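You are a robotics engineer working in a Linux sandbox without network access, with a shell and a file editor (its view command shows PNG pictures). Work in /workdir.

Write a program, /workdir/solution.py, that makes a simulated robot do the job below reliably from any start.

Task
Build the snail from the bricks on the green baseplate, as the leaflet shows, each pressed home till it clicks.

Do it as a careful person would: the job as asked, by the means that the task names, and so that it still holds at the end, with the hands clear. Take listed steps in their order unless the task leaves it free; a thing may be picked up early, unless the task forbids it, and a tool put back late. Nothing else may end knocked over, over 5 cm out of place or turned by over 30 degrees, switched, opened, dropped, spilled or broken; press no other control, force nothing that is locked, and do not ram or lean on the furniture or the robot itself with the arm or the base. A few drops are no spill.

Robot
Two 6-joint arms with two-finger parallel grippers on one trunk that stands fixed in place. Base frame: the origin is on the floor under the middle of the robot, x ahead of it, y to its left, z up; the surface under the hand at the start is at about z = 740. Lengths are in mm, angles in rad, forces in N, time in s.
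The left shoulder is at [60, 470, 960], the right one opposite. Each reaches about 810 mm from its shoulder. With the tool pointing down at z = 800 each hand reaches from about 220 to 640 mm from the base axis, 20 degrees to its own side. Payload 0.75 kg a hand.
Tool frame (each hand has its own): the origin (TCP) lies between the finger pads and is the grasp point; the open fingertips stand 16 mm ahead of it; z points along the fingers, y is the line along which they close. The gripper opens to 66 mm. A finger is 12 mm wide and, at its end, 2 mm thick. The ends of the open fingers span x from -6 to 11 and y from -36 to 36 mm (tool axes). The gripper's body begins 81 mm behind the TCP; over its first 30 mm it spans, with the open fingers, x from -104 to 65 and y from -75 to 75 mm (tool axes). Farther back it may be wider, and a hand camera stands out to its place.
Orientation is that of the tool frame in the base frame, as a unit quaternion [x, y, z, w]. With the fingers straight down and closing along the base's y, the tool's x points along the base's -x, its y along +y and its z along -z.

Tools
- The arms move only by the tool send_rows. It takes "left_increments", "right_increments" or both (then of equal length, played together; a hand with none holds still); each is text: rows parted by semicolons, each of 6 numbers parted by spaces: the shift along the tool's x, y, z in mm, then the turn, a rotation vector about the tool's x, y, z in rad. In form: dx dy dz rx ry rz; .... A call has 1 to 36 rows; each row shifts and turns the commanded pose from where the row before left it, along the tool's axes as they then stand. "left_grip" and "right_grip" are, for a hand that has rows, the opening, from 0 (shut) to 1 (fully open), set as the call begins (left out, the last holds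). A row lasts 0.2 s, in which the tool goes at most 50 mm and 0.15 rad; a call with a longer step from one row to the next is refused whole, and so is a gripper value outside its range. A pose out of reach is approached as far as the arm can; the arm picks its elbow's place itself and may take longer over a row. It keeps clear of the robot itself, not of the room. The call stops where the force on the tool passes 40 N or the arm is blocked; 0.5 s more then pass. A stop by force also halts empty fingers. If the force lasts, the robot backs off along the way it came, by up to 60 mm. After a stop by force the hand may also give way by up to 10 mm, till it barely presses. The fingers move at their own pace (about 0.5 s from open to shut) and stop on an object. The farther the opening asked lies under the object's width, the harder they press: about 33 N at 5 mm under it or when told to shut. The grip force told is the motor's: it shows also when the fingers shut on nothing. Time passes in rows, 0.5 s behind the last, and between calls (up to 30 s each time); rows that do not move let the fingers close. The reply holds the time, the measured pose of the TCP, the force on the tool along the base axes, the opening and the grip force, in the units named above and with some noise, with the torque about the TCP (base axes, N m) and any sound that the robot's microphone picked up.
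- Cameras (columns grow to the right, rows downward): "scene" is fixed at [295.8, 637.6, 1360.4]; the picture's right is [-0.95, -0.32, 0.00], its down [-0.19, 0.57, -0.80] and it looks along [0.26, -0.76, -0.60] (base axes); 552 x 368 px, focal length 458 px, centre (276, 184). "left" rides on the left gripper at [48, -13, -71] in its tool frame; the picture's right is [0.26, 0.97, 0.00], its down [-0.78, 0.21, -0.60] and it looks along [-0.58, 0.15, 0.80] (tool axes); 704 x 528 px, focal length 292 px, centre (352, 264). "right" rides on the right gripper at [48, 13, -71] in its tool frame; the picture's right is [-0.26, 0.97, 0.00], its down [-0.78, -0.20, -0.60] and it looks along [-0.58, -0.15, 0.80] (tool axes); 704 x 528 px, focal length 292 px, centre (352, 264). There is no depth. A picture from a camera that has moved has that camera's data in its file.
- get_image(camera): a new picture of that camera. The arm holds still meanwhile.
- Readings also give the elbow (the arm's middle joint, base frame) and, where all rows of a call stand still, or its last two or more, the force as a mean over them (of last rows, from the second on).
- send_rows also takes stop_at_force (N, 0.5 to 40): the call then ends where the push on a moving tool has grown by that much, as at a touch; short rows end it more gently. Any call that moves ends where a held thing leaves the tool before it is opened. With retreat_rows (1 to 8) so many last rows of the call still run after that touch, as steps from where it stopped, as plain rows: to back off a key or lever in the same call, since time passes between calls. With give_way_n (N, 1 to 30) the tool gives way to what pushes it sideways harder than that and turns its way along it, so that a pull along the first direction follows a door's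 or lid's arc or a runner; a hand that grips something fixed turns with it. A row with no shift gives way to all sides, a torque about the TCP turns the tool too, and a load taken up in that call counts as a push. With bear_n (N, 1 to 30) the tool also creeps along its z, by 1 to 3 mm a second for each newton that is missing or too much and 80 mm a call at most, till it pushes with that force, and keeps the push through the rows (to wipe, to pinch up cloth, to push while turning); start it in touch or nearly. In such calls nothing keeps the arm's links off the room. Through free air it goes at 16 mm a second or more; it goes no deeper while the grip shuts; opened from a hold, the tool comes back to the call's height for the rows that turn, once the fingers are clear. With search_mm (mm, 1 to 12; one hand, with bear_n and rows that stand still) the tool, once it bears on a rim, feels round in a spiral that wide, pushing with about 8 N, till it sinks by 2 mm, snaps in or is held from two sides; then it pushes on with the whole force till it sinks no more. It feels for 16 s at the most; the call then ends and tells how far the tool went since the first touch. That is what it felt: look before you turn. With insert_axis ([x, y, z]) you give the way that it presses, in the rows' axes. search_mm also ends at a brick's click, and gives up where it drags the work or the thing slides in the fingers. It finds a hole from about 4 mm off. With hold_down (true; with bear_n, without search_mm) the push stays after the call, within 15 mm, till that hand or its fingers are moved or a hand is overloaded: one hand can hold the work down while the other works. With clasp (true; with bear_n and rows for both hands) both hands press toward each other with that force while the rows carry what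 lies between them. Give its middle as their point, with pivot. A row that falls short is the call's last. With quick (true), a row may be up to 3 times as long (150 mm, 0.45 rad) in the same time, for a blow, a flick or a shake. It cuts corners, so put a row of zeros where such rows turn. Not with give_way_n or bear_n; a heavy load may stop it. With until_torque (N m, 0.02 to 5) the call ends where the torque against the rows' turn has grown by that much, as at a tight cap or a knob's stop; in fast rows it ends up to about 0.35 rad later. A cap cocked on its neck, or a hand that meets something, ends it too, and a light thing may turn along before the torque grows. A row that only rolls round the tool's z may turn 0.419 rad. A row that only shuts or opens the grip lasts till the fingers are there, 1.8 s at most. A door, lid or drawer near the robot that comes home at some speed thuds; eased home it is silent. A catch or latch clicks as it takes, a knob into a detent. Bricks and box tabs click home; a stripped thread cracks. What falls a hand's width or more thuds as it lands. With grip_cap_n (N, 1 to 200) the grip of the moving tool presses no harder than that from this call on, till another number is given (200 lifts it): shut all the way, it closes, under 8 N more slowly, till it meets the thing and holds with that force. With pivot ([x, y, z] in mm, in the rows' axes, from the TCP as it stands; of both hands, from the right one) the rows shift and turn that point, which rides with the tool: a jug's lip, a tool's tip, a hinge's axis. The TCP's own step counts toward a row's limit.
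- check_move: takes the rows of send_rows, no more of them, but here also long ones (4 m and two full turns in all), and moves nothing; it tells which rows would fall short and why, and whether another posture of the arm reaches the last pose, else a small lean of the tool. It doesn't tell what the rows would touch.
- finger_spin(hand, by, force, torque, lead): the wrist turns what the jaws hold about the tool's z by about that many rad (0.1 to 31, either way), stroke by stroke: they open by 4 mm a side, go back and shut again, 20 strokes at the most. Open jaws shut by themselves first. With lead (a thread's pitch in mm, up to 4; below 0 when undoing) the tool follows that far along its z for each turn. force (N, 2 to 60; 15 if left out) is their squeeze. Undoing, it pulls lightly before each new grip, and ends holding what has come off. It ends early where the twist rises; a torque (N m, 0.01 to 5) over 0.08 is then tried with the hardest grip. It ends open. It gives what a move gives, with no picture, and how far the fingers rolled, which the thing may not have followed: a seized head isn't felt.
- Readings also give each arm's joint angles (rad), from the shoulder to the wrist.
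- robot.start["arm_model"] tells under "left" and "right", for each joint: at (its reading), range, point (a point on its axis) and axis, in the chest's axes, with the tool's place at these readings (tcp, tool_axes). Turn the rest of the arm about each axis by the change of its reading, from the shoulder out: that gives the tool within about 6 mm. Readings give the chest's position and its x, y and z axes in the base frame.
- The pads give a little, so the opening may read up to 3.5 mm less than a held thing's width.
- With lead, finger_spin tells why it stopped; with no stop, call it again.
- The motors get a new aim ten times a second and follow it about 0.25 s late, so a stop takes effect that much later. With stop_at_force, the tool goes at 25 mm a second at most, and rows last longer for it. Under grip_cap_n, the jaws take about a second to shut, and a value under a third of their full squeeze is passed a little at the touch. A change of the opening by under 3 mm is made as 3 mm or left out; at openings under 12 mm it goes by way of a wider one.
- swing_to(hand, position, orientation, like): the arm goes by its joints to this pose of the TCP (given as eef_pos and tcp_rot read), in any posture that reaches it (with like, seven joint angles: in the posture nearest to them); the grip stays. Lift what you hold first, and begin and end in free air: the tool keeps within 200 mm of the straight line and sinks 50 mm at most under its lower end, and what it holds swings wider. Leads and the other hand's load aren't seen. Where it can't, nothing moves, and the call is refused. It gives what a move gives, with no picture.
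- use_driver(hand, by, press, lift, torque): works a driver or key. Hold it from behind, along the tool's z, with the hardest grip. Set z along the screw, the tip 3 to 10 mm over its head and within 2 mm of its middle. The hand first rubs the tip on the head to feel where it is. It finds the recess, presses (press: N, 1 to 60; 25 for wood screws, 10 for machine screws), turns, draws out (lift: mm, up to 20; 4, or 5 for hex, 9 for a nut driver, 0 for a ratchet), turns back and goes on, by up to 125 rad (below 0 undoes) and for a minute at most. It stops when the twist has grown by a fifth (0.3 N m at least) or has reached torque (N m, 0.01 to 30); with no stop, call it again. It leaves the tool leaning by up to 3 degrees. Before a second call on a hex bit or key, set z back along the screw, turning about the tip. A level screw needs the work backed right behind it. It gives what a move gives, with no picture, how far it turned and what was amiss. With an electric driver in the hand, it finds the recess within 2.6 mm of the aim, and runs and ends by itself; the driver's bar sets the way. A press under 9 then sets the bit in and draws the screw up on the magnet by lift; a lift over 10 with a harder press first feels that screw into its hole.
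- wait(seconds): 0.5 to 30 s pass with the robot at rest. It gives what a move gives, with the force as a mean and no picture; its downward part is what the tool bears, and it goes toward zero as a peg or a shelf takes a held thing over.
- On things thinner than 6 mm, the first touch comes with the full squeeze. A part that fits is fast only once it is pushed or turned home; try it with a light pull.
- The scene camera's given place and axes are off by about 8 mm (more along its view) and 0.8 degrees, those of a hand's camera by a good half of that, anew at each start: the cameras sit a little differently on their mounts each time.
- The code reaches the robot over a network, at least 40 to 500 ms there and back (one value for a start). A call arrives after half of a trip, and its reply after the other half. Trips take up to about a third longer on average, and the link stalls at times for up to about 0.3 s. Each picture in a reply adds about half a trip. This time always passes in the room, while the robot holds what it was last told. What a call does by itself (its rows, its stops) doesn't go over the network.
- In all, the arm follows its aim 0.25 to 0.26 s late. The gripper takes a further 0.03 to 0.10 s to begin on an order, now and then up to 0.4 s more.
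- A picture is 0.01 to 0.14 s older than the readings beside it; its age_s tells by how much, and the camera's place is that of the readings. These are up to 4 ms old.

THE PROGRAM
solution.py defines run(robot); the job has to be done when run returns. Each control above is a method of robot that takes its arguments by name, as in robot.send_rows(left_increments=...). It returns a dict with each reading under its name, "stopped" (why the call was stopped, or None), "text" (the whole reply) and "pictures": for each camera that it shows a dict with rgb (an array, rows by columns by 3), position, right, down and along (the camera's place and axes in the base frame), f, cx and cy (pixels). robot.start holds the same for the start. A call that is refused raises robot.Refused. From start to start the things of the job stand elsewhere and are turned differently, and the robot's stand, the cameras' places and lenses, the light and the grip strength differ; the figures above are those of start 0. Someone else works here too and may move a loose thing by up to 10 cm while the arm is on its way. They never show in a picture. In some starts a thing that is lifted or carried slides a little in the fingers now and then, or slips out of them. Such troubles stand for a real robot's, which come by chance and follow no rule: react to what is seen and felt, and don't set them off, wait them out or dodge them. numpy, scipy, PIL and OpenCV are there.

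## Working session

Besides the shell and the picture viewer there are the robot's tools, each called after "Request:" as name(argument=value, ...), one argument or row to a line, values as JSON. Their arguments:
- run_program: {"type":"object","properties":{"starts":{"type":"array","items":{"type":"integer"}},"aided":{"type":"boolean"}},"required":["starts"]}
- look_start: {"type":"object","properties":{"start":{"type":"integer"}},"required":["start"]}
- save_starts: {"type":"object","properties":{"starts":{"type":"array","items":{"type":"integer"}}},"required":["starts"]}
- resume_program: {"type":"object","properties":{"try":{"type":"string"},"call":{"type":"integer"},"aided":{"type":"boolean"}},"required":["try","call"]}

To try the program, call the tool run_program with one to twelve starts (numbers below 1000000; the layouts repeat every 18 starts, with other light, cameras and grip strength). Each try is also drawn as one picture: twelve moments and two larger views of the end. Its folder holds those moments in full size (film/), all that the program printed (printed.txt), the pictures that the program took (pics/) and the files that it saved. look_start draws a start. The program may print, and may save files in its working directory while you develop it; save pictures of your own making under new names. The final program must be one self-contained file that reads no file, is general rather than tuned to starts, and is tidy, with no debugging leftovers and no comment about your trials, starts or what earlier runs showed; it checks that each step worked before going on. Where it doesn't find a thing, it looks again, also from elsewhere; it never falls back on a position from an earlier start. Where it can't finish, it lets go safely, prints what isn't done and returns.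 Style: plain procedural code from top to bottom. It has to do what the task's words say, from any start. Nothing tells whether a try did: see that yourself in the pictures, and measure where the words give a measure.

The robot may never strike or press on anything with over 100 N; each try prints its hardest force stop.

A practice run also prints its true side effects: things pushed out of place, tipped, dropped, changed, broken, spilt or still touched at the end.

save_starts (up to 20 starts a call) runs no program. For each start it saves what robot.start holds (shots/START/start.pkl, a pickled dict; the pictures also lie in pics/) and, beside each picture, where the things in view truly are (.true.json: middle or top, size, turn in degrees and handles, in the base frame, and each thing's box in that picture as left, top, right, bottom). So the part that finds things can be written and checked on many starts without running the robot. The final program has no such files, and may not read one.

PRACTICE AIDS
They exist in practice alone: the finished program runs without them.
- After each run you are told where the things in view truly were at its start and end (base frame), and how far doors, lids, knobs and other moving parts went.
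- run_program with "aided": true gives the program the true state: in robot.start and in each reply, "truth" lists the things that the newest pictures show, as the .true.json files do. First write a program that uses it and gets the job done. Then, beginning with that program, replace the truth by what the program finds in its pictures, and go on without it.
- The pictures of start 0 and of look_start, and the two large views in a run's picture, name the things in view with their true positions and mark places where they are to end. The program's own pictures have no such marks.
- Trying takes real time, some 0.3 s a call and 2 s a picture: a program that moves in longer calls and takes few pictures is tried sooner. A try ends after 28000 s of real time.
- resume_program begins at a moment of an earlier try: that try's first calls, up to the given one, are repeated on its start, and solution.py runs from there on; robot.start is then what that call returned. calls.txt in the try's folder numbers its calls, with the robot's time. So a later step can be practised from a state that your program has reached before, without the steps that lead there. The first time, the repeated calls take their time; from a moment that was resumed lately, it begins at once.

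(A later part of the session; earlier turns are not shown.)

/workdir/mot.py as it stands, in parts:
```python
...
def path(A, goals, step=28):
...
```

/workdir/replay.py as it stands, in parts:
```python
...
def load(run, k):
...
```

View /workdir/v/ends.png

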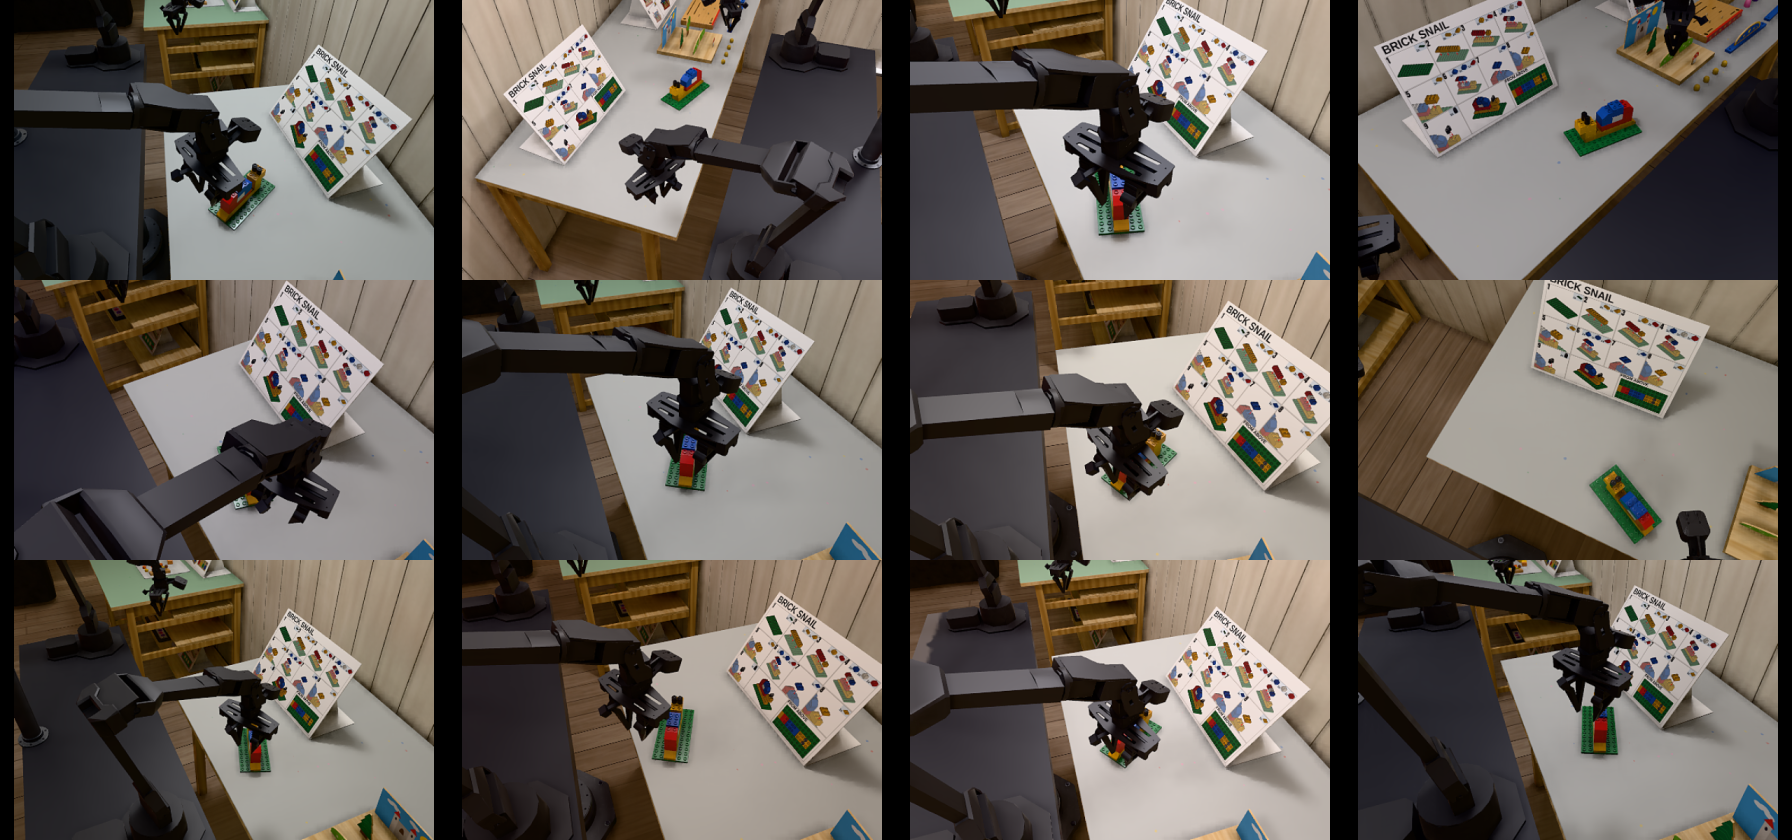

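```bash
cd /workdir && cat > v/t_recov.py <<'EOF'
import sys, glob, json, os, numpy as np
for d in sorted(glob.glob('runs/%03d_start*' % int(sys.argv[1])), key=lambda d: int(d.split('start')[1])):
    fs = sorted(glob.glob(d + '/pics/*.json'), key=lambda f: int(os.path.basename(f).split('_')[0]))
    fs = [f for f in fs if not os.path.basename(f).startswith('000')]
    z = [json.load(open(f))['position'][2] for f in fs]
    hits = [os.path.basename(fs[i])[:-5] for i in range(18, len(fs) - 1) if 928 < z[i] < 952 and 10 < z[i + 1] - z[i] < 32 and 'right' in fs[i + 1]]
    high = [os.path.basename(fs[i])[:3] + ':%d' % z[i] for i in range(18, len(fs)) if z[i] > 950]
    print(d[5:], 'recover?', hits, '| high', ' '.join(high))
EOF
python v/t_recov.py 44; grep -c SETBACK runs/044_start*/out.txt; echo; python v/t_recov.py 46
```

```text
044_start90 recover? [] | high 144:962 100:956 101:951 102:951 115:958 120:950 123:955 133:953
044_start91 recover? ['716_right'] | high 612:951 628:951 692:950 716:950 718:970 734:950 786:953 799:956 808:955 906:953 922:953 951:960 969:953
044_start92 recover? [] | high 107:995 109:988 111:989 114:988 116:988 118:979 123:989 125:988 127:987 129:986 132:976 902:950 925:955 964:956 975:954 104:959 106:953 110:957 111:956
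044_start93 recover? [] | high 054:988 057:987 059:978 064:984 066:985 069:985 071:985 073:977 211:963 925:955 947:954 957:953 100:958 115:953 119:957 123:953
044_start94 recover? [] | high 103:965 659:952 691:950 732:950 757:950 814:960 830:956 839:955 908:957 940:954 972:959 991:954
044_start95 recover? ['113_right'] | high 105:960 116:961 151:962 866:951 893:951 903:950 973:958 103:952 106:959 110:951
044_start96 recover? [] | high 054:987 057:986 059:978 064:987 066:988 069:986 071:987 073:980 131:962 941:959 959:952 968:952 101:960 104:953 107:958 113:951
044_start97 recover? [] | high 802:955 834:953 844:954 919:957 939:954 971:955 989:954
044_start98 recover? [] | high 125:964 772:950 896:957 934:955 944:953 101:952 103:952 107:959 108:952
044_start99 recover? [] | high 054:987 057:986 059:976 064:987 066:988 069:986 071:987 073:978 172:962 223:999 225:998 227:997 229:997 231:997 233:988 238:995 240:996 242:996 244:996 246:988 861:954 878:952 888:953 955:956 972:953 100:959 102:954
044_start100 recover? [] | high 799:954 818:954 829:954 896:956 980:952 101:956 104:953
044_start101 recover? [] | high 123:964 731:950 809:961 854:953 865:954 965:955 981:952 101:953 109:951
runs/044_start100/out.txt:0
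runs/044_start101/out.txt:0
runs/044_start90/out.txt:0
runs/044_start91/out.txt:1
runs/044_start92/out.txt:0
runs/044_start93/out.txt:0
runs/044_start94/out.txt:0
runs/044_start95/out.txt:1
runs/044_start96/out.txt:0
runs/044_start97/out.txt:0
runs/044_start98/out.txt:0
runs/044_start99/out.txt:0

046_start95 recover? ['378_left'] | high 106:961 381:957 917:953 931:952 941:952 103:955 106:952 109:955 114:951
046_start102 recover? [] | high 123:962 875:957 893:953 903:951 989:957 101:952 104:956 106:953
046_start103 recover? ['594_right'] | high 103:963 596:961 684:950 817:958 837:954 846:954 912:958 933:956 970:963 100:957
046_start104 recover? [] | high 101:964 685:950 728:951 804:960 819:955 829:954 881:954 900:952 932:958 960:952
046_start105 recover? [] | high 123:961 191:997 193:998 195:998 197:997 199:998 201:986 206:997 208:996 210:998 212:997 214:988 219:988 221:986 223:986 225:984 227:985 229:978 234:986 236:987 238:985 240:988 242:977 834:951 913:957 944:952 954:952 106:959 113:954 117:958 120:953
046_start106 recover? [] | high 077:959 093:963 699:954 714:954 723:954 791:957 809:952 841:955 876:952
046_start107 recover? [] | high 102:969 151:998 153:999 155:1000 157:1000 159:1000 161:991 166:998 168:998 170:998 172:998 174:987 760:951 770:950 817:951 829:950 854:950 864:951 876:954 895:958 905:955 952:956 103:951 106:958 109:954
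046_start108 recover? ['562_left'] | high 144:964 565:959 569:994 571:993 573:994 575:993 577:995 579:987 583:995 585:997 587:998 589:999 591:989 744:950 790:954 943:959 975:951 984:950 103:956 110:951 113:953 117:952
046_start109 recover? [] | high 740:954 743:970 821:954 836:955 846:955 935:954 953:954 983:956 107:954
046_start110 recover? [] | high 100:955 102:954 103:953 110:957 116:953 119:958 121:952
046_start111 recover? ['617_left'] | high 183:962 620:958 926:959 939:954 950:954 100:958 102:953 105:958 107:954
046_start112 recover? [] | high 054:989 056:988 059:978 064:986 066:988 069:989 071:985 073:977 130:965 724:950 771:950 787:950 846:961 869:954 879:954 952:957 968:953 100:961 101:953
```

```bash
cd /workdir && cat > v/t_around.py <<'EOF'
import sys, glob, os, cv2, numpy as np
rows = []
for spec in sys.argv[2:]:
    s, c = spec.split(':'); c = int(c)
    fs = sorted(glob.glob('runs/%03d_start%s/pics/*.png' % (int(sys.argv[1]), s)), key=lambda f: int(os.path.basename(f).split('_')[0]))
    n = [int(os.path.basename(f).split('_')[0]) for f in fs]
    i = n.index(c); row = []
    for f in fs[i - 2:i + 3]:
        im = cv2.imread(f)[:380]; im = (255 * (im / 255.) ** 0.7).astype(np.uint8); im = cv2.resize(im, None, fx=0.55, fy=0.55, interpolation=cv2.INTER_AREA)
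        cv2.putText(im, s + ' ' + os.path.basename(f)[:-4], (5, 18), 0, 0.55, (255, 0, 255), 2); row.append(im)
    rows.append(np.hstack(row))
cv2.imwrite('v/around.png', np.vstack(rows))
EOF
python v/t_around.py 46 95:378 103:594 108:562 109:740 111:617; for x in 95:378 103:594 108:562 109:740 111:617; do s=${x%:*}; c=${x#*:}; echo "$s: $(sed -n $((c-12)),$((c+1))p runs/046_start$s/calls.txt | awk '{printf "%s:%s ", $1, substr($4,1,4)}')"; done
```

```text
95: 366:send 367:send 368:swin 369:get_ 370:send 371:send 372:get_ 373:send 374:send 375:send 376:send 377:get_ 378:send 379:get_ 
103: 582:send 583:send 584:send 585:send 586:send 587:send 588:get_ 589:send 590:send 591:swin 592:get_ 593:send 594:send 595:send 
108: 550:send 551:send 552:send 553:send 554:send 555:send 556:send 557:send 558:send 559:send 560:send 561:send 562:send 563:send 
109: 728:send 729:send 730:send 731:send 732:send 733:get_ 734:send 735:send 736:send 737:send 738:send 739:send 740:send 741:get_ 
111: 605:send 606:send 607:send 608:swin 609:get_ 610:send 611:send 612:get_ 613:send 614:send 615:send 616:send 617:send 618:send 
```

View /workdir/v/around.png

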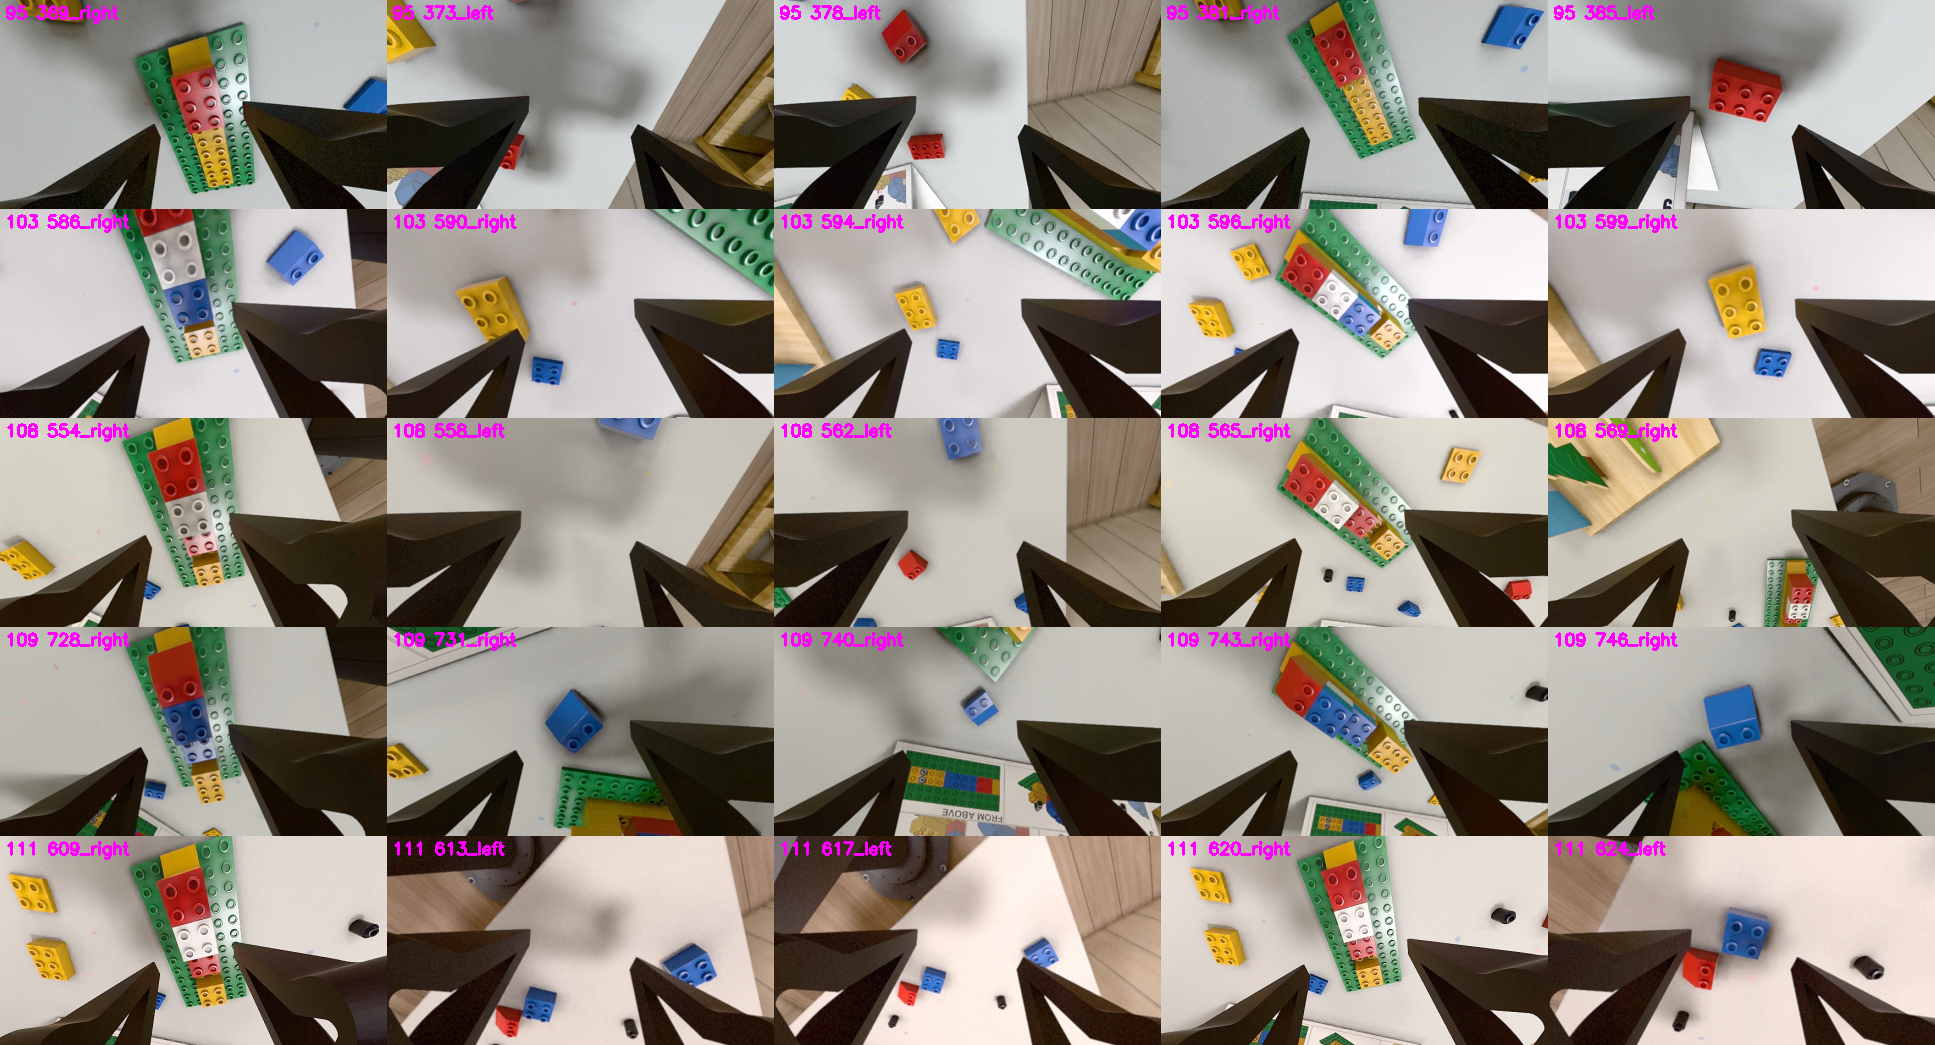

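```bash
cd /workdir; md5sum solution.py
```

```text
ebcaac1d4331f7e019d7ec383691bafe  solution.py
```

Request:
run_program(
  starts=[113,114,115,116,117,118,119,120,121,122,123,124],
  aided=false,
)

```text
start 113: the program ran to its end; ended at 1696 s after 1182 calls; force stops 0; side effects: none; picture: runs/047_start113/film.png
truly, at the start (base frame, mm): green base plate middle [517.0, -57.0, 745.0], turned 33.0 degrees; yellow two-by-two sloped brick middle [478.0, -217.0, 752.0], turned -136.0 degrees; yellow two-by-four brick middle [336.0, 107.0, 752.0], turned 95.0 degrees; yellow two-by-four brick middle [304.0, -180.0, 752.0], turned -86.0 degrees; red two-by-three brick middle [552.0, 213.0, 752.0], turned 87.0 degrees; red two-by-three brick middle [374.0, 28.0, 752.0], turned 100.0 degrees; yellow two-by-two brick middle [532.0, 83.0, 752.0], turned 31.0 degrees; red two-by-two brick middle [277.0, 53.0, 752.0], turned 164.0 degrees; white two-by-two brick middle [384.0, -186.0, 752.0], turned 52.0 degrees; blue two-by-two brick middle [313.0, -40.0, 752.0], turned -141.0 degrees; yellow two-by-three brick middle [403.0, -414.0, 752.0], turned -162.0 degrees; red two-by-two sloped brick middle [482.0, 168.0, 752.0], turned -158.0 degrees; blue two-by-two brick middle [418.0, 100.0, 752.0], turned -88.0 degrees; blue two-by-two sloped brick middle [368.0, -122.0, 752.0], turned -86.0 degrees; blue two-by-two building plate middle [321.0, -308.0, 745.0], turned 85.0 degrees; yellow two-by-two building plate middle [309.0, -102.0, 745.0], turned -59.0 degrees
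truly, at the end (base frame, mm): green base plate middle [458.0, -266.0, 745.0], turned 36.0 degrees; yellow two-by-two sloped brick middle [393.0, -313.0, 758.0], turned -144.0 degrees; yellow two-by-four brick middle [484.0, -247.0, 758.0], turned 36.0 degrees; yellow two-by-four brick middle [432.0, -284.0, 758.0], turned -144.0 degrees; red two-by-three brick middle [451.0, -270.0, 777.0], turned 36.0 degrees; red two-by-three brick middle [413.0, -299.0, 777.0], turned 36.0 degrees; yellow two-by-two brick middle [496.0, -237.0, 777.0], turned 36.0 degrees; red two-by-two brick middle [406.0, -303.0, 797.0], turned 126.0 degrees; white two-by-two brick middle [432.0, -285.0, 797.0], turned 36.0 degrees; blue two-by-two brick middle [458.0, -266.0, 797.0], turned -144.0 degrees; yellow two-by-three brick middle [503.0, -233.0, 797.0], turned -144.0 degrees; red two-by-two sloped brick middle [406.0, -304.0, 816.0], turned -144.0 degrees; blue two-by-two brick middle [432.0, -285.0, 816.0], turned -54.0 degrees; blue two-by-two sloped brick middle [458.0, -266.0, 816.0], turned 36.0 degrees; blue two-by-two building plate middle [432.0, -285.0, 829.0], turned 126.0 degrees; yellow two-by-two building plate middle [509.0, -228.0, 809.0], turned -54.0 degrees

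start 114: the program ran to its end; ended at 1735 s after 1092 calls; force stops 0; side effects: none; picture: runs/047_start114/film.png
truly, at the start (base frame, mm): green base plate middle [482.0, -71.0, 745.0], turned 91.0 degrees; yellow two-by-two sloped brick middle [618.0, -119.0, 752.0], turned -164.0 degrees; yellow two-by-four brick middle [494.0, 208.0, 752.0], turned -1.0 degrees; yellow two-by-four brick middle [364.0, -224.0, 752.0], turned -173.0 degrees; red two-by-three brick middle [566.0, 130.0, 752.0], turned -159.0 degrees; red two-by-three brick middle [446.0, -243.0, 752.0], turned -23.0 degrees; yellow two-by-two brick middle [340.0, 183.0, 752.0], turned 44.0 degrees; red two-by-two brick middle [354.0, 60.0, 752.0], turned 139.0 degrees; white two-by-two brick middle [532.0, -315.0, 752.0], turned -73.0 degrees; blue two-by-two brick middle [485.0, 98.0, 752.0], turned -19.0 degrees; yellow two-by-three brick middle [371.0, -156.0, 752.0], turned -164.0 degrees; red two-by-two sloped brick middle [599.0, -52.0, 752.0], turned 156.0 degrees; blue two-by-two brick middle [625.0, 219.0, 752.0], turned 143.0 degrees; blue two-by-two sloped brick middle [384.0, -92.0, 752.0], turned 49.0 degrees; blue two-by-two building plate middle [551.0, -256.0, 745.0], turned -82.0 degrees; yellow two-by-two building plate middle [474.0, -402.0, 745.0], turned 89.0 degrees
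truly, at the end (base frame, mm): green base plate middle [441.0, -238.0, 745.0], turned 65.0 degrees; yellow two-by-two sloped brick middle [407.0, -311.0, 758.0], turned -115.0 degrees; yellow two-by-four brick middle [454.0, -209.0, 758.0], turned -115.0 degrees; yellow two-by-four brick middle [427.0, -267.0, 758.0], turned -115.0 degrees; red two-by-three brick middle [437.0, -246.0, 777.0], turned -115.0 degrees; red two-by-three brick middle [417.0, -289.0, 777.0], turned -115.0 degrees; yellow two-by-two brick middle [461.0, -195.0, 777.0], turned 65.0 degrees; red two-by-two brick middle [414.0, -297.0, 797.0], turned 155.0 degrees; white two-by-two brick middle [427.0, -268.0, 797.0], turned -25.0 degrees; blue two-by-two brick middle [441.0, -238.0, 797.0], turned -25.0 degrees; yellow two-by-three brick middle [464.0, -187.0, 797.0], turned -115.0 degrees; red two-by-two sloped brick middle [414.0, -297.0, 816.0], turned -114.0 degrees; blue two-by-two brick middle [427.0, -268.0, 816.0], turned 156.0 degrees; blue two-by-two sloped brick middle [441.0, -238.0, 816.0], turned 65.0 degrees; blue two-by-two building plate middle [427.0, -268.0, 829.0], turned -24.0 degrees; yellow two-by-two building plate middle [467.0, -180.0, 809.0], turned 155.0 degrees

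start 115: the program ran to its end; ended at 457 s after 229 calls; force stops 0; side effects: none; picture: runs/047_start115/film.png
truly, at the start (base frame, mm): green base plate middle [517.0, -205.0, 745.0], turned -109.0 degrees; yellow two-by-two sloped brick middle [611.0, -447.0, 752.0], turned 162.0 degrees; yellow two-by-four brick middle [465.0, 52.0, 752.0], turned -85.0 degrees; yellow two-by-four brick middle [427.0, -507.0, 752.0], turned -103.0 degrees; red two-by-three brick middle [439.0, -30.0, 752.0], turned -31.0 degrees; red two-by-three brick middle [329.0, -185.0, 752.0], turned -80.0 degrees; yellow two-by-two brick middle [428.0, 135.0, 752.0], turned 98.0 degrees; red two-by-two brick middle [532.0, 95.0, 752.0], turned -105.0 degrees; white two-by-two brick middle [372.0, -76.0, 752.0], turned 134.0 degrees; blue two-by-two brick middle [318.0, -20.0, 752.0], turned 80.0 degrees; yellow two-by-three brick middle [391.0, -316.0, 752.0], turned 61.0 degrees; red two-by-two sloped brick middle [362.0, 191.0, 752.0], turned 151.0 degrees; blue two-by-two brick middle [360.0, 127.0, 752.0], turned -164.0 degrees; blue two-by-two sloped brick middle [327.0, -267.0, 752.0], turned -30.0 degrees; blue two-by-two building plate middle [477.0, -402.0, 745.0], turned -78.0 degrees; yellow two-by-two building plate middle [547.0, -449.0, 745.0], turned -102.0 degrees
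truly, at the end (base frame, mm): green base plate middle [456.0, -416.0, 759.0], turned -90.0 degrees; yellow two-by-two sloped brick middle [611.0, -447.0, 752.0], turned 162.0 degrees; yellow two-by-four brick middle [465.0, 52.0, 752.0], turned -85.0 degrees; yellow two-by-four brick middle [427.0, -507.0, 752.0], turned -103.0 degrees; red two-by-three brick middle [439.0, -30.0, 752.0], turned -31.0 degrees; red two-by-three brick middle [329.0, -185.0, 752.0], turned -80.0 degrees; yellow two-by-two brick middle [428.0, 135.0, 752.0], turned 98.0 degrees; red two-by-two brick middle [532.0, 95.0, 752.0], turned -105.0 degrees; white two-by-two brick middle [372.0, -76.0, 752.0], turned 134.0 degrees; blue two-by-two brick middle [318.0, -20.0, 752.0], turned 80.0 degrees; yellow two-by-three brick middle [378.0, -406.0, 752.0], turned 10.0 degrees; red two-by-two sloped brick middle [362.0, 191.0, 752.0], turned 151.0 degrees; blue two-by-two brick middle [360.0, 127.0, 752.0], turned -164.0 degrees; blue two-by-two sloped brick middle [327.0, -267.0, 752.0], turned -30.0 degrees; blue two-by-two building plate middle [478.0, -402.0, 745.0], turned -80.0 degrees; yellow two-by-two building plate middle [547.0, -449.0, 745.0], turned -102.0 degrees
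Not built in: yellow slope
Not built in: yellow 2x4
Not built in: yellow 2x4
Not built in: red 2x3
Not built in: red 2x3
Not built in: yellow 2x2
Not built in: red 2x2
Not built in: white 2x2
Not built in: blue 2x2
Not built in: yellow 2x3
Not built in: red slope
Not built in: blue 2x2
Not built in: blue slope
Not built in: blue plate
Not built in: yellow plate
Not built in: black round
Not built in: black round

start 116: the program ran to its end; ended at 1437 s after 969 calls; force stops 0; side effects: none; picture: runs/047_start116/film.png
truly, at the start (base frame, mm): green base plate middle [530.0, -49.0, 745.0], turned 175.0 degrees; yellow two-by-two sloped brick middle [574.0, -332.0, 752.0], turned 154.0 degrees; yellow two-by-four brick middle [517.0, 57.0, 752.0], turned -89.0 degrees; yellow two-by-four brick middle [408.0, -249.0, 752.0], turned 60.0 degrees; red two-by-three brick middle [361.0, 198.0, 752.0], turned 77.0 degrees; red two-by-three brick middle [445.0, -462.0, 752.0], turned 124.0 degrees; yellow two-by-two brick middle [522.0, 159.0, 752.0], turned -2.0 degrees; red two-by-two brick middle [383.0, -136.0, 752.0], turned -39.0 degrees; white two-by-two brick middle [304.0, -118.0, 752.0], turned -5.0 degrees; blue two-by-two brick middle [282.0, -4.0, 752.0], turned -155.0 degrees; yellow two-by-three brick middle [328.0, -258.0, 752.0], turned 120.0 degrees; red two-by-two sloped brick middle [316.0, -66.0, 752.0], turned -4.0 degrees; blue two-by-two brick middle [394.0, 20.0, 752.0], turned -55.0 degrees; blue two-by-two sloped brick middle [531.0, -156.0, 752.0], turned -70.0 degrees; blue two-by-two building plate middle [509.0, -266.0, 745.0], turned -69.0 degrees; yellow two-by-two building plate middle [312.0, -407.0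, 745.0], turned -89.0 degrees
truly, at the end (base frame, mm): green base plate middle [409.0, -212.0, 745.0], turned -156.0 degrees; yellow two-by-two sloped brick middle [336.0, -245.0, 758.0], turned -156.0 degrees; yellow two-by-four brick middle [438.0, -199.0, 758.0], turned -156.0 degrees; yellow two-by-four brick middle [380.0, -226.0, 758.0], turned 24.0 degrees; red two-by-three brick middle [358.0, -235.0, 777.0], turned -156.0 degrees; yellow two-by-two brick middle [453.0, -193.0, 777.0], turned -66.0 degrees; red two-by-two brick middle [351.0, -239.0, 797.0], turned -66.0 degrees; white two-by-two brick middle [380.0, -225.0, 797.0], turned -66.0 degrees; red two-by-two sloped brick middle [350.0, -238.0, 816.0], turned -156.0 degrees; blue two-by-two building plate middle [380.0, -225.0, 829.0], turned -156.0 degrees; black round brick middle [463.0, -196.0, 822.0], turned 162.0 degrees; post knob middle [297.0, -560.0, 750.0], turned 0.0 degrees; fir tree flat middle [498.0, -595.0, 801.0], turned -90.0 degrees; toadstool flat middle [365.0, -645.0, 774.0], turned -90.0 degrees; hill flat middle [430.0, -645.0, 773.0], turned -90.0 degrees; scenery stand middle [470.0, -645.0, 749.0], turned -90.0 degrees

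start 117: the program ran to its end; ended at 1431 s after 963 calls; force stops 0; side effects: none; picture: runs/047_start117/film.png
truly, at the start (base frame, mm): green base plate middle [547.0, -5.0, 745.0], turned 174.0 degrees; yellow two-by-two sloped brick middle [516.0, -487.0, 752.0], turned 162.0 degrees; yellow two-by-four brick middle [357.0, -118.0, 752.0], turned 44.0 degrees; yellow two-by-four brick middle [338.0, -420.0, 752.0], turned 99.0 degrees; red two-by-three brick middle [480.0, -104.0, 752.0], turned -49.0 degrees; red two-by-three brick middle [446.0, -289.0, 752.0], turned 175.0 degrees; yellow two-by-two brick middle [617.0, 98.0, 752.0], turned 167.0 degrees; red two-by-two brick middle [361.0, 81.0, 752.0], turned 54.0 degrees; white two-by-two brick middle [546.0, -191.0, 752.0], turned 83.0 degrees; blue two-by-two brick middle [451.0, 159.0, 752.0], turned -48.0 degrees; yellow two-by-three brick middle [487.0, -216.0, 752.0], turned -13.0 degrees; red two-by-two sloped brick middle [482.0, 94.0, 752.0], turned -81.0 degrees; blue two-by-two brick middle [336.0, -22.0, 752.0], turned 68.0 degrees; blue two-by-two sloped brick middle [615.0, -244.0, 752.0], turned -5.0 degrees; blue two-by-two building plate middle [463.0, -352.0, 745.0], turned 12.0 degrees; yellow two-by-two building plate middle [337.0, -245.0, 745.0], turned 126.0 degrees
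truly, at the end (base frame, mm): green base plate middle [451.0, -259.0, 745.0], turned 175.0 degrees; yellow two-by-two sloped brick middle [371.0, -252.0, 758.0], turned 175.0 degrees; yellow two-by-four brick middle [483.0, -261.0, 758.0], turned -5.0 degrees; yellow two-by-four brick middle [419.0, -256.0, 758.0], turned -5.0 degrees; red two-by-three brick middle [443.0, -258.0, 777.0], turned 175.0 degrees; red two-by-three brick middle [395.0, -254.0, 777.0], turned 175.0 degrees; yellow two-by-two brick middle [499.0, -263.0, 777.0], turned 85.0 degrees; white two-by-two brick middle [419.0, -256.0, 797.0], turned 85.0 degrees; yellow two-by-three brick middle [507.0, -263.0, 796.0], turned 175.0 degrees; red two-by-two sloped brick middle [387.0, -253.0, 816.0], turned 175.0 degrees; blue two-by-two brick middle [451.0, -258.0, 797.0], turned -5.0 degrees; blue two-by-two sloped brick middle [451.0, -258.0, 816.0], turned -5.0 degrees; yellow two-by-two building plate middle [515.0, -264.0, 809.0], turned 175.0 degrees; black round brick middle [507.0, -255.0, 822.0], turned 79.0 degrees; black round brick middle [506.0, -271.0, 822.0], turned -23.0 degrees; post knob middle [347.0, -610.0, 750.0], turned 0.0 degrees

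start 118: the program ran to its end; ended at 1472 s after 882 calls; force stops 0; side effects: none; picture: runs/047_start118/film.png
truly, at the start (base frame, mm): green base plate middle [379.0, -121.0, 745.0], turned 12.0 degrees; yellow two-by-two sloped brick middle [327.0, -483.0, 752.0], turned -25.0 degrees; yellow two-by-four brick middle [380.0, 126.0, 752.0], turned -4.0 degrees; yellow two-by-four brick middle [364.0, -328.0, 752.0], turned -134.0 degrees; red two-by-three brick middle [536.0, 96.0, 752.0], turned 6.0 degrees; red two-by-three brick middle [534.0, -97.0, 752.0], turned 162.0 degrees; yellow two-by-two brick middle [515.0, 164.0, 752.0], turned -58.0 degrees; red two-by-two brick middle [400.0, -7.0, 752.0], turned -146.0 degrees; white two-by-two brick middle [422.0, -236.0, 752.0], turned -82.0 degrees; blue two-by-two brick middle [490.0, -234.0, 752.0], turned 152.0 degrees; yellow two-by-three brick middle [315.0, -235.0, 752.0], turned -107.0 degrees; red two-by-two sloped brick middle [269.0, 61.0, 752.0], turned -98.0 degrees; blue two-by-two brick middle [402.0, 187.0, 752.0], turned 67.0 degrees; blue two-by-two sloped brick middle [455.0, -414.0, 752.0], turned 79.0 degrees; blue two-by-two building plate middle [491.0, -485.0, 745.0], turned 10.0 degrees; yellow two-by-two building plate middle [514.0, -296.0, 745.0], turned 89.0 degrees
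truly, at the end (base frame, mm): green base plate middle [359.0, -140.0, 745.0], turned 11.0 degrees; yellow two-by-two sloped brick middle [280.0, -156.0, 758.0], turned -169.0 degrees; yellow two-by-four brick middle [390.0, -134.0, 758.0], turned -169.0 degrees; yellow two-by-four brick middle [327.0, -147.0, 758.0], turned -169.0 degrees; red two-by-three brick middle [351.0, -142.0, 777.0], turned -169.0 degrees; red two-by-three brick middle [304.0, -151.0, 777.0], turned -169.0 degrees; yellow two-by-two brick middle [406.0, -131.0, 777.0], turned -79.0 degrees; red two-by-two brick middle [296.0, -153.0, 797.0], turned -169.0 degrees; white two-by-two brick middle [327.0, -146.0, 797.0], turned -79.0 degrees; blue two-by-two brick middle [359.0, -140.0, 797.0], turned 101.0 degrees; yellow two-by-three brick middle [414.0, -129.0, 797.0], turned -169.0 degrees; red two-by-two sloped brick middle [296.0, -153.0, 816.0], turned -169.0 degrees; blue two-by-two brick middle [327.0, -146.0, 816.0], turned 101.0 degrees; blue two-by-two sloped brick middle [358.0, -140.0, 816.0], turned 11.0 degrees; blue two-by-two building plate middle [327.0, -147.0, 829.0], turned 11.0 degrees; yellow two-by-two building plate middle [421.0, -128.0, 809.0], turned 11.0 degrees

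start 119: the program ran to its end; ended at 1807 s after 1007 calls; force stops 2, the hardest at 41 N; side effects: none; picture: runs/047_start119/film.png
truly, at the start (base frame, mm): green base plate middle [440.0, -35.0, 745.0], turned 92.0 degrees; yellow two-by-two sloped brick middle [446.0, -201.0, 752.0], turned 100.0 degrees; yellow two-by-four brick middle [522.0, 208.0, 752.0], turned 18.0 degrees; yellow two-by-four brick middle [313.0, -243.0, 752.0], turned 9.0 degrees; red two-by-three brick middle [298.0, 33.0, 752.0], turned -100.0 degrees; red two-by-three brick middle [425.0, -309.0, 752.0], turned -179.0 degrees; yellow two-by-two brick middle [295.0, -133.0, 752.0], turned 57.0 degrees; red two-by-two brick middle [342.0, -41.0, 752.0], turned 180.0 degrees; white two-by-two brick middle [389.0, -209.0, 752.0], turned -51.0 degrees; blue two-by-two brick middle [578.0, -31.0, 752.0], turned -48.0 degrees; yellow two-by-three brick middle [375.0, -395.0, 752.0], turned 41.0 degrees; red two-by-two sloped brick middle [336.0, 167.0, 752.0], turned 151.0 degrees; blue two-by-two brick middle [418.0, 251.0, 752.0], turned 153.0 degrees; blue two-by-two sloped brick middle [522.0, -265.0, 752.0], turned 137.0 degrees; blue two-by-two building plate middle [511.0, -179.0, 745.0], turned -37.0 degrees; yellow two-by-two building plate middle [507.0, -397.0, 745.0], turned -42.0 degrees
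truly, at the end (base frame, mm): green base plate middle [422.0, -210.0, 745.0], turned 25.0 degrees; yellow two-by-two sloped brick middle [349.0, -244.0, 758.0], turned -155.0 degrees; yellow two-by-four brick middle [451.0, -196.0, 758.0], turned -155.0 degrees; yellow two-by-four brick middle [393.0, -223.0, 758.0], turned 25.0 degrees; red two-by-three brick middle [414.0, -213.0, 777.0], turned -155.0 degrees; red two-by-three brick middle [371.0, -234.0, 777.0], turned -154.0 degrees; yellow two-by-two brick middle [465.0, -189.0, 777.0], turned 25.0 degrees; red two-by-two brick middle [364.0, -237.0, 797.0], turned 116.0 degrees; red two-by-two sloped brick middle [364.0, -237.0, 816.0], turned -154.0 degrees; black round brick middle [475.0, -193.0, 822.0], turned -81.0 degrees; post knob middle [297.0, -510.0, 750.0], turned 0.0 degrees; toadstool flat middle [365.0, -595.0, 774.0], turned -90.0 degrees; post knob middle [297.0, -566.0, 750.0], turned 0.0 degrees; fir tree flat middle [498.0, -545.0, 801.0], turned -90.0 degrees; hill flat middle [430.0, -595.0, 773.0], turned -90.0 degrees; scenery stand middle [470.0, -595.0, 749.0], turned -90.0 degrees

start 120: the program ran to its end; ended at 1749 s after 1053 calls; force stops 0; side effects: none; picture: runs/047_start120/film.png
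truly, at the start (base frame, mm): green base plate middle [482.0, 29.0, 745.0], turned 91.0 degrees; yellow two-by-two sloped brick middle [428.0, 185.0, 752.0], turned 6.0 degrees; yellow two-by-four brick middle [356.0, 19.0, 752.0], turned -152.0 degrees; yellow two-by-four brick middle [590.0, -310.0, 752.0], turned 12.0 degrees; red two-by-three brick middle [368.0, 331.0, 752.0], turned -58.0 degrees; red two-by-three brick middle [339.0, -113.0, 752.0], turned -131.0 degrees; yellow two-by-two brick middle [498.0, 229.0, 752.0], turned 150.0 degrees; red two-by-two brick middle [566.0, 51.0, 752.0], turned 7.0 degrees; white two-by-two brick middle [379.0, -228.0, 752.0], turned 81.0 degrees; blue two-by-two brick middle [434.0, 355.0, 752.0], turned -8.0 degrees; yellow two-by-three brick middle [456.0, -153.0, 752.0], turned 11.0 degrees; red two-by-two sloped brick middle [521.0, 164.0, 752.0], turned -55.0 degrees; blue two-by-two brick middle [549.0, 289.0, 752.0], turned 125.0 degrees; blue two-by-two sloped brick middle [598.0, -54.0, 752.0], turned -25.0 degrees; blue two-by-two building plate middle [451.0, -218.0, 745.0], turned 84.0 degrees; yellow two-by-two building plate middle [603.0, -123.0, 745.0], turned 129.0 degrees
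truly, at the end (base frame, mm): green base plate middle [439.0, -225.0, 745.0], turned 58.0 degrees; yellow two-by-two sloped brick middle [396.0, -293.0, 758.0], turned -122.0 degrees; red two-by-three brick middle [409.0, -272.0, 777.0], turned -122.0 degrees; red two-by-two brick middle [405.0, -279.0, 797.0], turned 58.0 degrees; yellow two-by-three brick middle [468.0, -177.0, 796.0], turned 58.0 degrees; red two-by-two sloped brick middle [405.0, -279.0, 816.0], turned -122.0 degrees; blue two-by-two sloped brick middle [439.0, -225.0, 816.0], turned 58.0 degrees; blue two-by-two building plate middle [422.0, -252.0, 829.0], turned 58.0 degrees; yellow two-by-two building plate middle [472.0, -170.0, 809.0], turned 148.0 degrees; black round brick middle [475.0, -181.0, 822.0], turned 150.0 degrees; post knob middle [347.0, -460.0, 750.0], turned 0.0 degrees; post knob middle [347.0, -516.0, 750.0], turned 0.0 degrees; toadstool flat middle [415.0, -545.0, 774.0], turned -90.0 degrees; post knob middle [347.0, -572.0, 750.0], turned 0.0 degrees; hill flat middle [480.0, -545.0, 773.0], turned -90.0 degrees; post knob middle [347.0, -628.0, 750.0], turned 0.0 degrees

start 121: the program ran to its end; ended at 1703 s after 1154 calls; force stops 2, the hardest at 42 N; side effects: none; picture: runs/047_start121/film.png
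truly, at the start (base frame, mm): green base plate middle [447.0, -61.0, 745.0], turned 83.0 degrees; yellow two-by-two sloped brick middle [619.0, -295.0, 752.0], turned 156.0 degrees; yellow two-by-four brick middle [511.0, 188.0, 752.0], turned 31.0 degrees; yellow two-by-four brick middle [567.0, -170.0, 752.0], turned 66.0 degrees; red two-by-three brick middle [605.0, -77.0, 752.0], turned 152.0 degrees; red two-by-three brick middle [360.0, -236.0, 752.0], turned -15.0 degrees; yellow two-by-two brick middle [434.0, 129.0, 752.0], turned -119.0 degrees; red two-by-two brick middle [564.0, 3.0, 752.0], turned 34.0 degrees; white two-by-two brick middle [554.0, -266.0, 752.0], turned -132.0 degrees; blue two-by-two brick middle [322.0, -106.0, 752.0], turned -117.0 degrees; yellow two-by-three brick middle [434.0, -237.0, 752.0], turned 170.0 degrees; red two-by-two sloped brick middle [348.0, 80.0, 752.0], turned -90.0 degrees; blue two-by-two brick middle [411.0, 214.0, 752.0], turned -7.0 degrees; blue two-by-two sloped brick middle [338.0, -175.0, 752.0], turned -72.0 degrees; blue two-by-two building plate middle [594.0, -354.0, 745.0], turned 83.0 degrees; yellow two-by-two building plate middle [438.0, -343.0, 745.0], turned 35.0 degrees
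truly, at the end (base frame, mm): green base plate middle [421.0, -217.0, 745.0], turned 71.0 degrees; yellow two-by-two sloped brick middle [395.0, -292.0, 758.0], turned -109.0 degrees; red two-by-three brick middle [403.0, -270.0, 777.0], turned 71.0 degrees; red two-by-two brick middle [400.0, -277.0, 797.0], turned 71.0 degrees; red two-by-two sloped brick middle [400.0, -277.0, 816.0], turned -109.0 degrees; blue two-by-two building plate middle [411.0, -247.0, 829.0], turned 161.0 degrees; black round brick middle [448.0, -166.0, 822.0], turned 24.0 degrees; post knob middle [347.0, -560.0, 750.0], turned 0.0 degrees; post knob middle [347.0, -616.0, 750.0], turned 0.0 degrees; toadstool flat middle [415.0, -645.0, 774.0], turned -90.0 degrees; fir tree flat middle [548.0, -595.0, 801.0], turned -90.0 degrees; hill flat middle [480.0, -645.0, 773.0], turned -90.0 degrees; post knob middle [347.0, -672.0, 750.0], turned 0.0 degrees; scenery stand middle [520.0, -645.0, 749.0], turned -90.0 degrees; apple tree flat middle [547.0, -695.0, 800.0], turned -90.0 degrees; castle backdrop middle [622.0, -645.0, 808.0], turned -90.0 degrees

start 122: the program ran to its end; ended at 1729 s after 999 calls; force stops 0; side effects: none; picture: runs/047_start122/film.png
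truly, at the start (base frame, mm): green base plate middle [432.0, -71.0, 745.0], turned 91.0 degrees; yellow two-by-two sloped brick middle [306.0, 12.0, 752.0], turned -143.0 degrees; yellow two-by-four brick middle [426.0, 141.0, 752.0], turned -171.0 degrees; yellow two-by-four brick middle [364.0, -468.0, 752.0], turned 32.0 degrees; red two-by-three brick middle [289.0, -56.0, 752.0], turned -109.0 degrees; red two-by-three brick middle [409.0, -252.0, 752.0], turned -67.0 degrees; yellow two-by-two brick middle [515.0, -93.0, 752.0], turned 174.0 degrees; red two-by-two brick middle [447.0, 210.0, 752.0], turned 139.0 degrees; white two-by-two brick middle [386.0, 70.0, 752.0], turned 165.0 degrees; blue two-by-two brick middle [441.0, 67.0, 752.0], turned 18.0 degrees; yellow two-by-three brick middle [306.0, -333.0, 752.0], turned -25.0 degrees; red two-by-two sloped brick middle [361.0, 200.0, 752.0], turned 34.0 degrees; blue two-by-two brick middle [511.0, 107.0, 752.0], turned -145.0 degrees; blue two-by-two sloped brick middle [523.0, -153.0, 752.0], turned 49.0 degrees; blue two-by-two building plate middle [529.0, -320.0, 745.0], turned 134.0 degrees; yellow two-by-two building plate middle [322.0, -220.0, 745.0], turned 20.0 degrees
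truly, at the end (base frame, mm): green base plate middle [386.0, -223.0, 745.0], turned 72.0 degrees; yellow two-by-two sloped brick middle [361.0, -299.0, 758.0], turned -108.0 degrees; yellow two-by-four brick middle [396.0, -193.0, 758.0], turned 72.0 degrees; yellow two-by-four brick middle [376.0, -253.0, 758.0], turned 72.0 degrees; red two-by-three brick middle [368.0, -276.0, 777.0], turned -108.0 degrees; red two-by-three brick middle [383.0, -231.0, 777.0], turned 72.0 degrees; yellow two-by-two brick middle [401.0, -177.0, 777.0], turned 162.0 degrees; red two-by-two brick middle [366.0, -284.0, 797.0], turned -108.0 degrees; white two-by-two brick middle [376.0, -253.0, 797.0], turned 162.0 degrees; yellow two-by-three brick middle [403.0, -170.0, 797.0], turned 72.0 degrees; red two-by-two sloped brick middle [366.0, -284.0, 816.0], turned -108.0 degrees; blue two-by-two brick middle [376.0, -254.0, 816.0], turned -108.0 degrees; blue two-by-two sloped brick middle [386.0, -223.0, 816.0], turned 72.0 degrees; blue two-by-two building plate middle [376.0, -254.0, 829.0], turned 162.0 degrees; yellow two-by-two building plate middle [406.0, -162.0, 809.0], turned 72.0 degrees; black round brick middle [411.0, -172.0, 822.0], turned -2.0 degrees

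start 123: the program ran to its end; ended at 1594 s after 1073 calls; force stops 0; side effects: none; picture: runs/047_start123/film.png
truly, at the start (base frame, mm): green base plate middle [436.0, -83.0, 745.0], turned 90.0 degrees; yellow two-by-two sloped brick middle [346.0, -165.0, 752.0], turned -102.0 degrees; yellow two-by-four brick middle [481.0, 66.0, 752.0], turned 167.0 degrees; yellow two-by-four brick middle [315.0, 15.0, 752.0], turned 1.0 degrees; red two-by-three brick middle [535.0, -60.0, 752.0], turned -80.0 degrees; red two-by-three brick middle [431.0, -372.0, 752.0], turned -49.0 degrees; yellow two-by-two brick middle [523.0, 209.0, 752.0], turned -50.0 degrees; red two-by-two brick middle [288.0, -194.0, 752.0], turned -47.0 degrees; white two-by-two brick middle [421.0, -231.0, 752.0], turned 158.0 degrees; blue two-by-two brick middle [458.0, 175.0, 752.0], turned -51.0 degrees; yellow two-by-three brick middle [390.0, -306.0, 752.0], turned -166.0 degrees; red two-by-two sloped brick middle [383.0, 152.0, 752.0], turned -145.0 degrees; blue two-by-two brick middle [406.0, 52.0, 752.0], turned -30.0 degrees; blue two-by-two sloped brick middle [508.0, -232.0, 752.0], turned -123.0 degrees; blue two-by-two building plate middle [554.0, -400.0, 745.0], turned 171.0 degrees; yellow two-by-two building plate middle [365.0, -233.0, 745.0], turned -95.0 degrees
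truly, at the end (base frame, mm): green base plate middle [402.0, -184.0, 745.0], turned 74.0 degrees; yellow two-by-two sloped brick middle [380.0, -261.0, 758.0], turned -106.0 degrees; yellow two-by-four brick middle [411.0, -154.0, 758.0], turned 74.0 degrees; yellow two-by-four brick middle [393.0, -215.0, 758.0], turned 74.0 degrees; red two-by-three brick middle [400.0, -192.0, 777.0], turned -106.0 degrees; red two-by-three brick middle [386.0, -238.0, 777.0], turned 74.0 degrees; yellow two-by-two brick middle [415.0, -138.0, 777.0], turned 74.0 degrees; red two-by-two brick middle [384.0, -246.0, 797.0], turned -16.0 degrees; white two-by-two brick middle [393.0, -215.0, 797.0], turned 164.0 degrees; blue two-by-two brick middle [393.0, -215.0, 816.0], turned -16.0 degrees; yellow two-by-three brick middle [417.0, -130.0, 796.0], turned -106.0 degrees; red two-by-two sloped brick middle [384.0, -246.0, 816.0], turned -106.0 degrees; blue two-by-two brick middle [402.0, -184.0, 797.0], turned -16.0 degrees; blue two-by-two sloped brick middle [402.0, -184.0, 816.0], turned 74.0 degrees; blue two-by-two building plate middle [393.0, -215.0, 829.0], turned -106.0 degrees; yellow two-by-two building plate middle [420.0, -123.0, 809.0], turned -16.0 degrees

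start 124: the program ran to its end; ended at 1581 s after 929 calls; force stops 0; side effects: none; picture: runs/047_start124/film.png
truly, at the start (base frame, mm): green base plate middle [432.0, -71.0, 745.0], turned 91.0 degrees; yellow two-by-two sloped brick middle [515.0, -409.0, 752.0], turned -109.0 degrees; yellow two-by-four brick middle [311.0, -158.0, 752.0], turned -44.0 degrees; yellow two-by-four brick middle [348.0, -374.0, 752.0], turned 152.0 degrees; red two-by-three brick middle [406.0, 152.0, 752.0], turned -45.0 degrees; red two-by-three brick middle [473.0, -344.0, 752.0], turned 74.0 degrees; yellow two-by-two brick middle [352.0, -57.0, 752.0], turned -178.0 degrees; red two-by-two brick middle [298.0, -63.0, 752.0], turned -133.0 degrees; white two-by-two brick middle [414.0, -239.0, 752.0], turned -126.0 degrees; blue two-by-two brick middle [401.0, 244.0, 752.0], turned 155.0 degrees; yellow two-by-three brick middle [521.0, -152.0, 752.0], turned -81.0 degrees; red two-by-two sloped brick middle [315.0, 47.0, 752.0], turned 117.0 degrees; blue two-by-two brick middle [539.0, -23.0, 752.0], turned -52.0 degrees; blue two-by-two sloped brick middle [292.0, -301.0, 752.0], turned -179.0 degrees; blue two-by-two building plate middle [312.0, -238.0, 745.0], turned -172.0 degrees; yellow two-by-two building plate middle [427.0, -417.0, 745.0], turned 34.0 degrees
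truly, at the end (base frame, mm): green base plate middle [418.0, -199.0, 745.0], turned 36.0 degrees; yellow two-by-two sloped brick middle [353.0, -246.0, 758.0], turned -144.0 degrees; yellow two-by-four brick middle [444.0, -181.0, 758.0], turned -144.0 degrees; yellow two-by-four brick middle [392.0, -218.0, 758.0], turned -144.0 degrees; red two-by-three brick middle [411.0, -204.0, 777.0], turned -144.0 degrees; red two-by-three brick middle [372.0, -232.0, 777.0], turned 36.0 degrees; yellow two-by-two brick middle [457.0, -171.0, 777.0], turned -144.0 degrees; red two-by-two brick middle [366.0, -237.0, 797.0], turned -144.0 degrees; blue two-by-two brick middle [392.0, -218.0, 816.0], turned -144.0 degrees; yellow two-by-three brick middle [463.0, -167.0, 796.0], turned -144.0 degrees; red two-by-two sloped brick middle [366.0, -237.0, 816.0], turned -144.0 degrees; blue two-by-two sloped brick middle [418.0, -199.0, 816.0], turned 36.0 degrees; blue two-by-two building plate middle [392.0, -218.0, 829.0], turned -144.0 degrees; yellow two-by-two building plate middle [470.0, -162.0, 809.0], turned 36.0 degrees; black round brick middle [459.0, -160.0, 822.0], turned 151.0 degrees; black round brick middle [468.0, -173.0, 822.0], turned -15.0 degrees
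```

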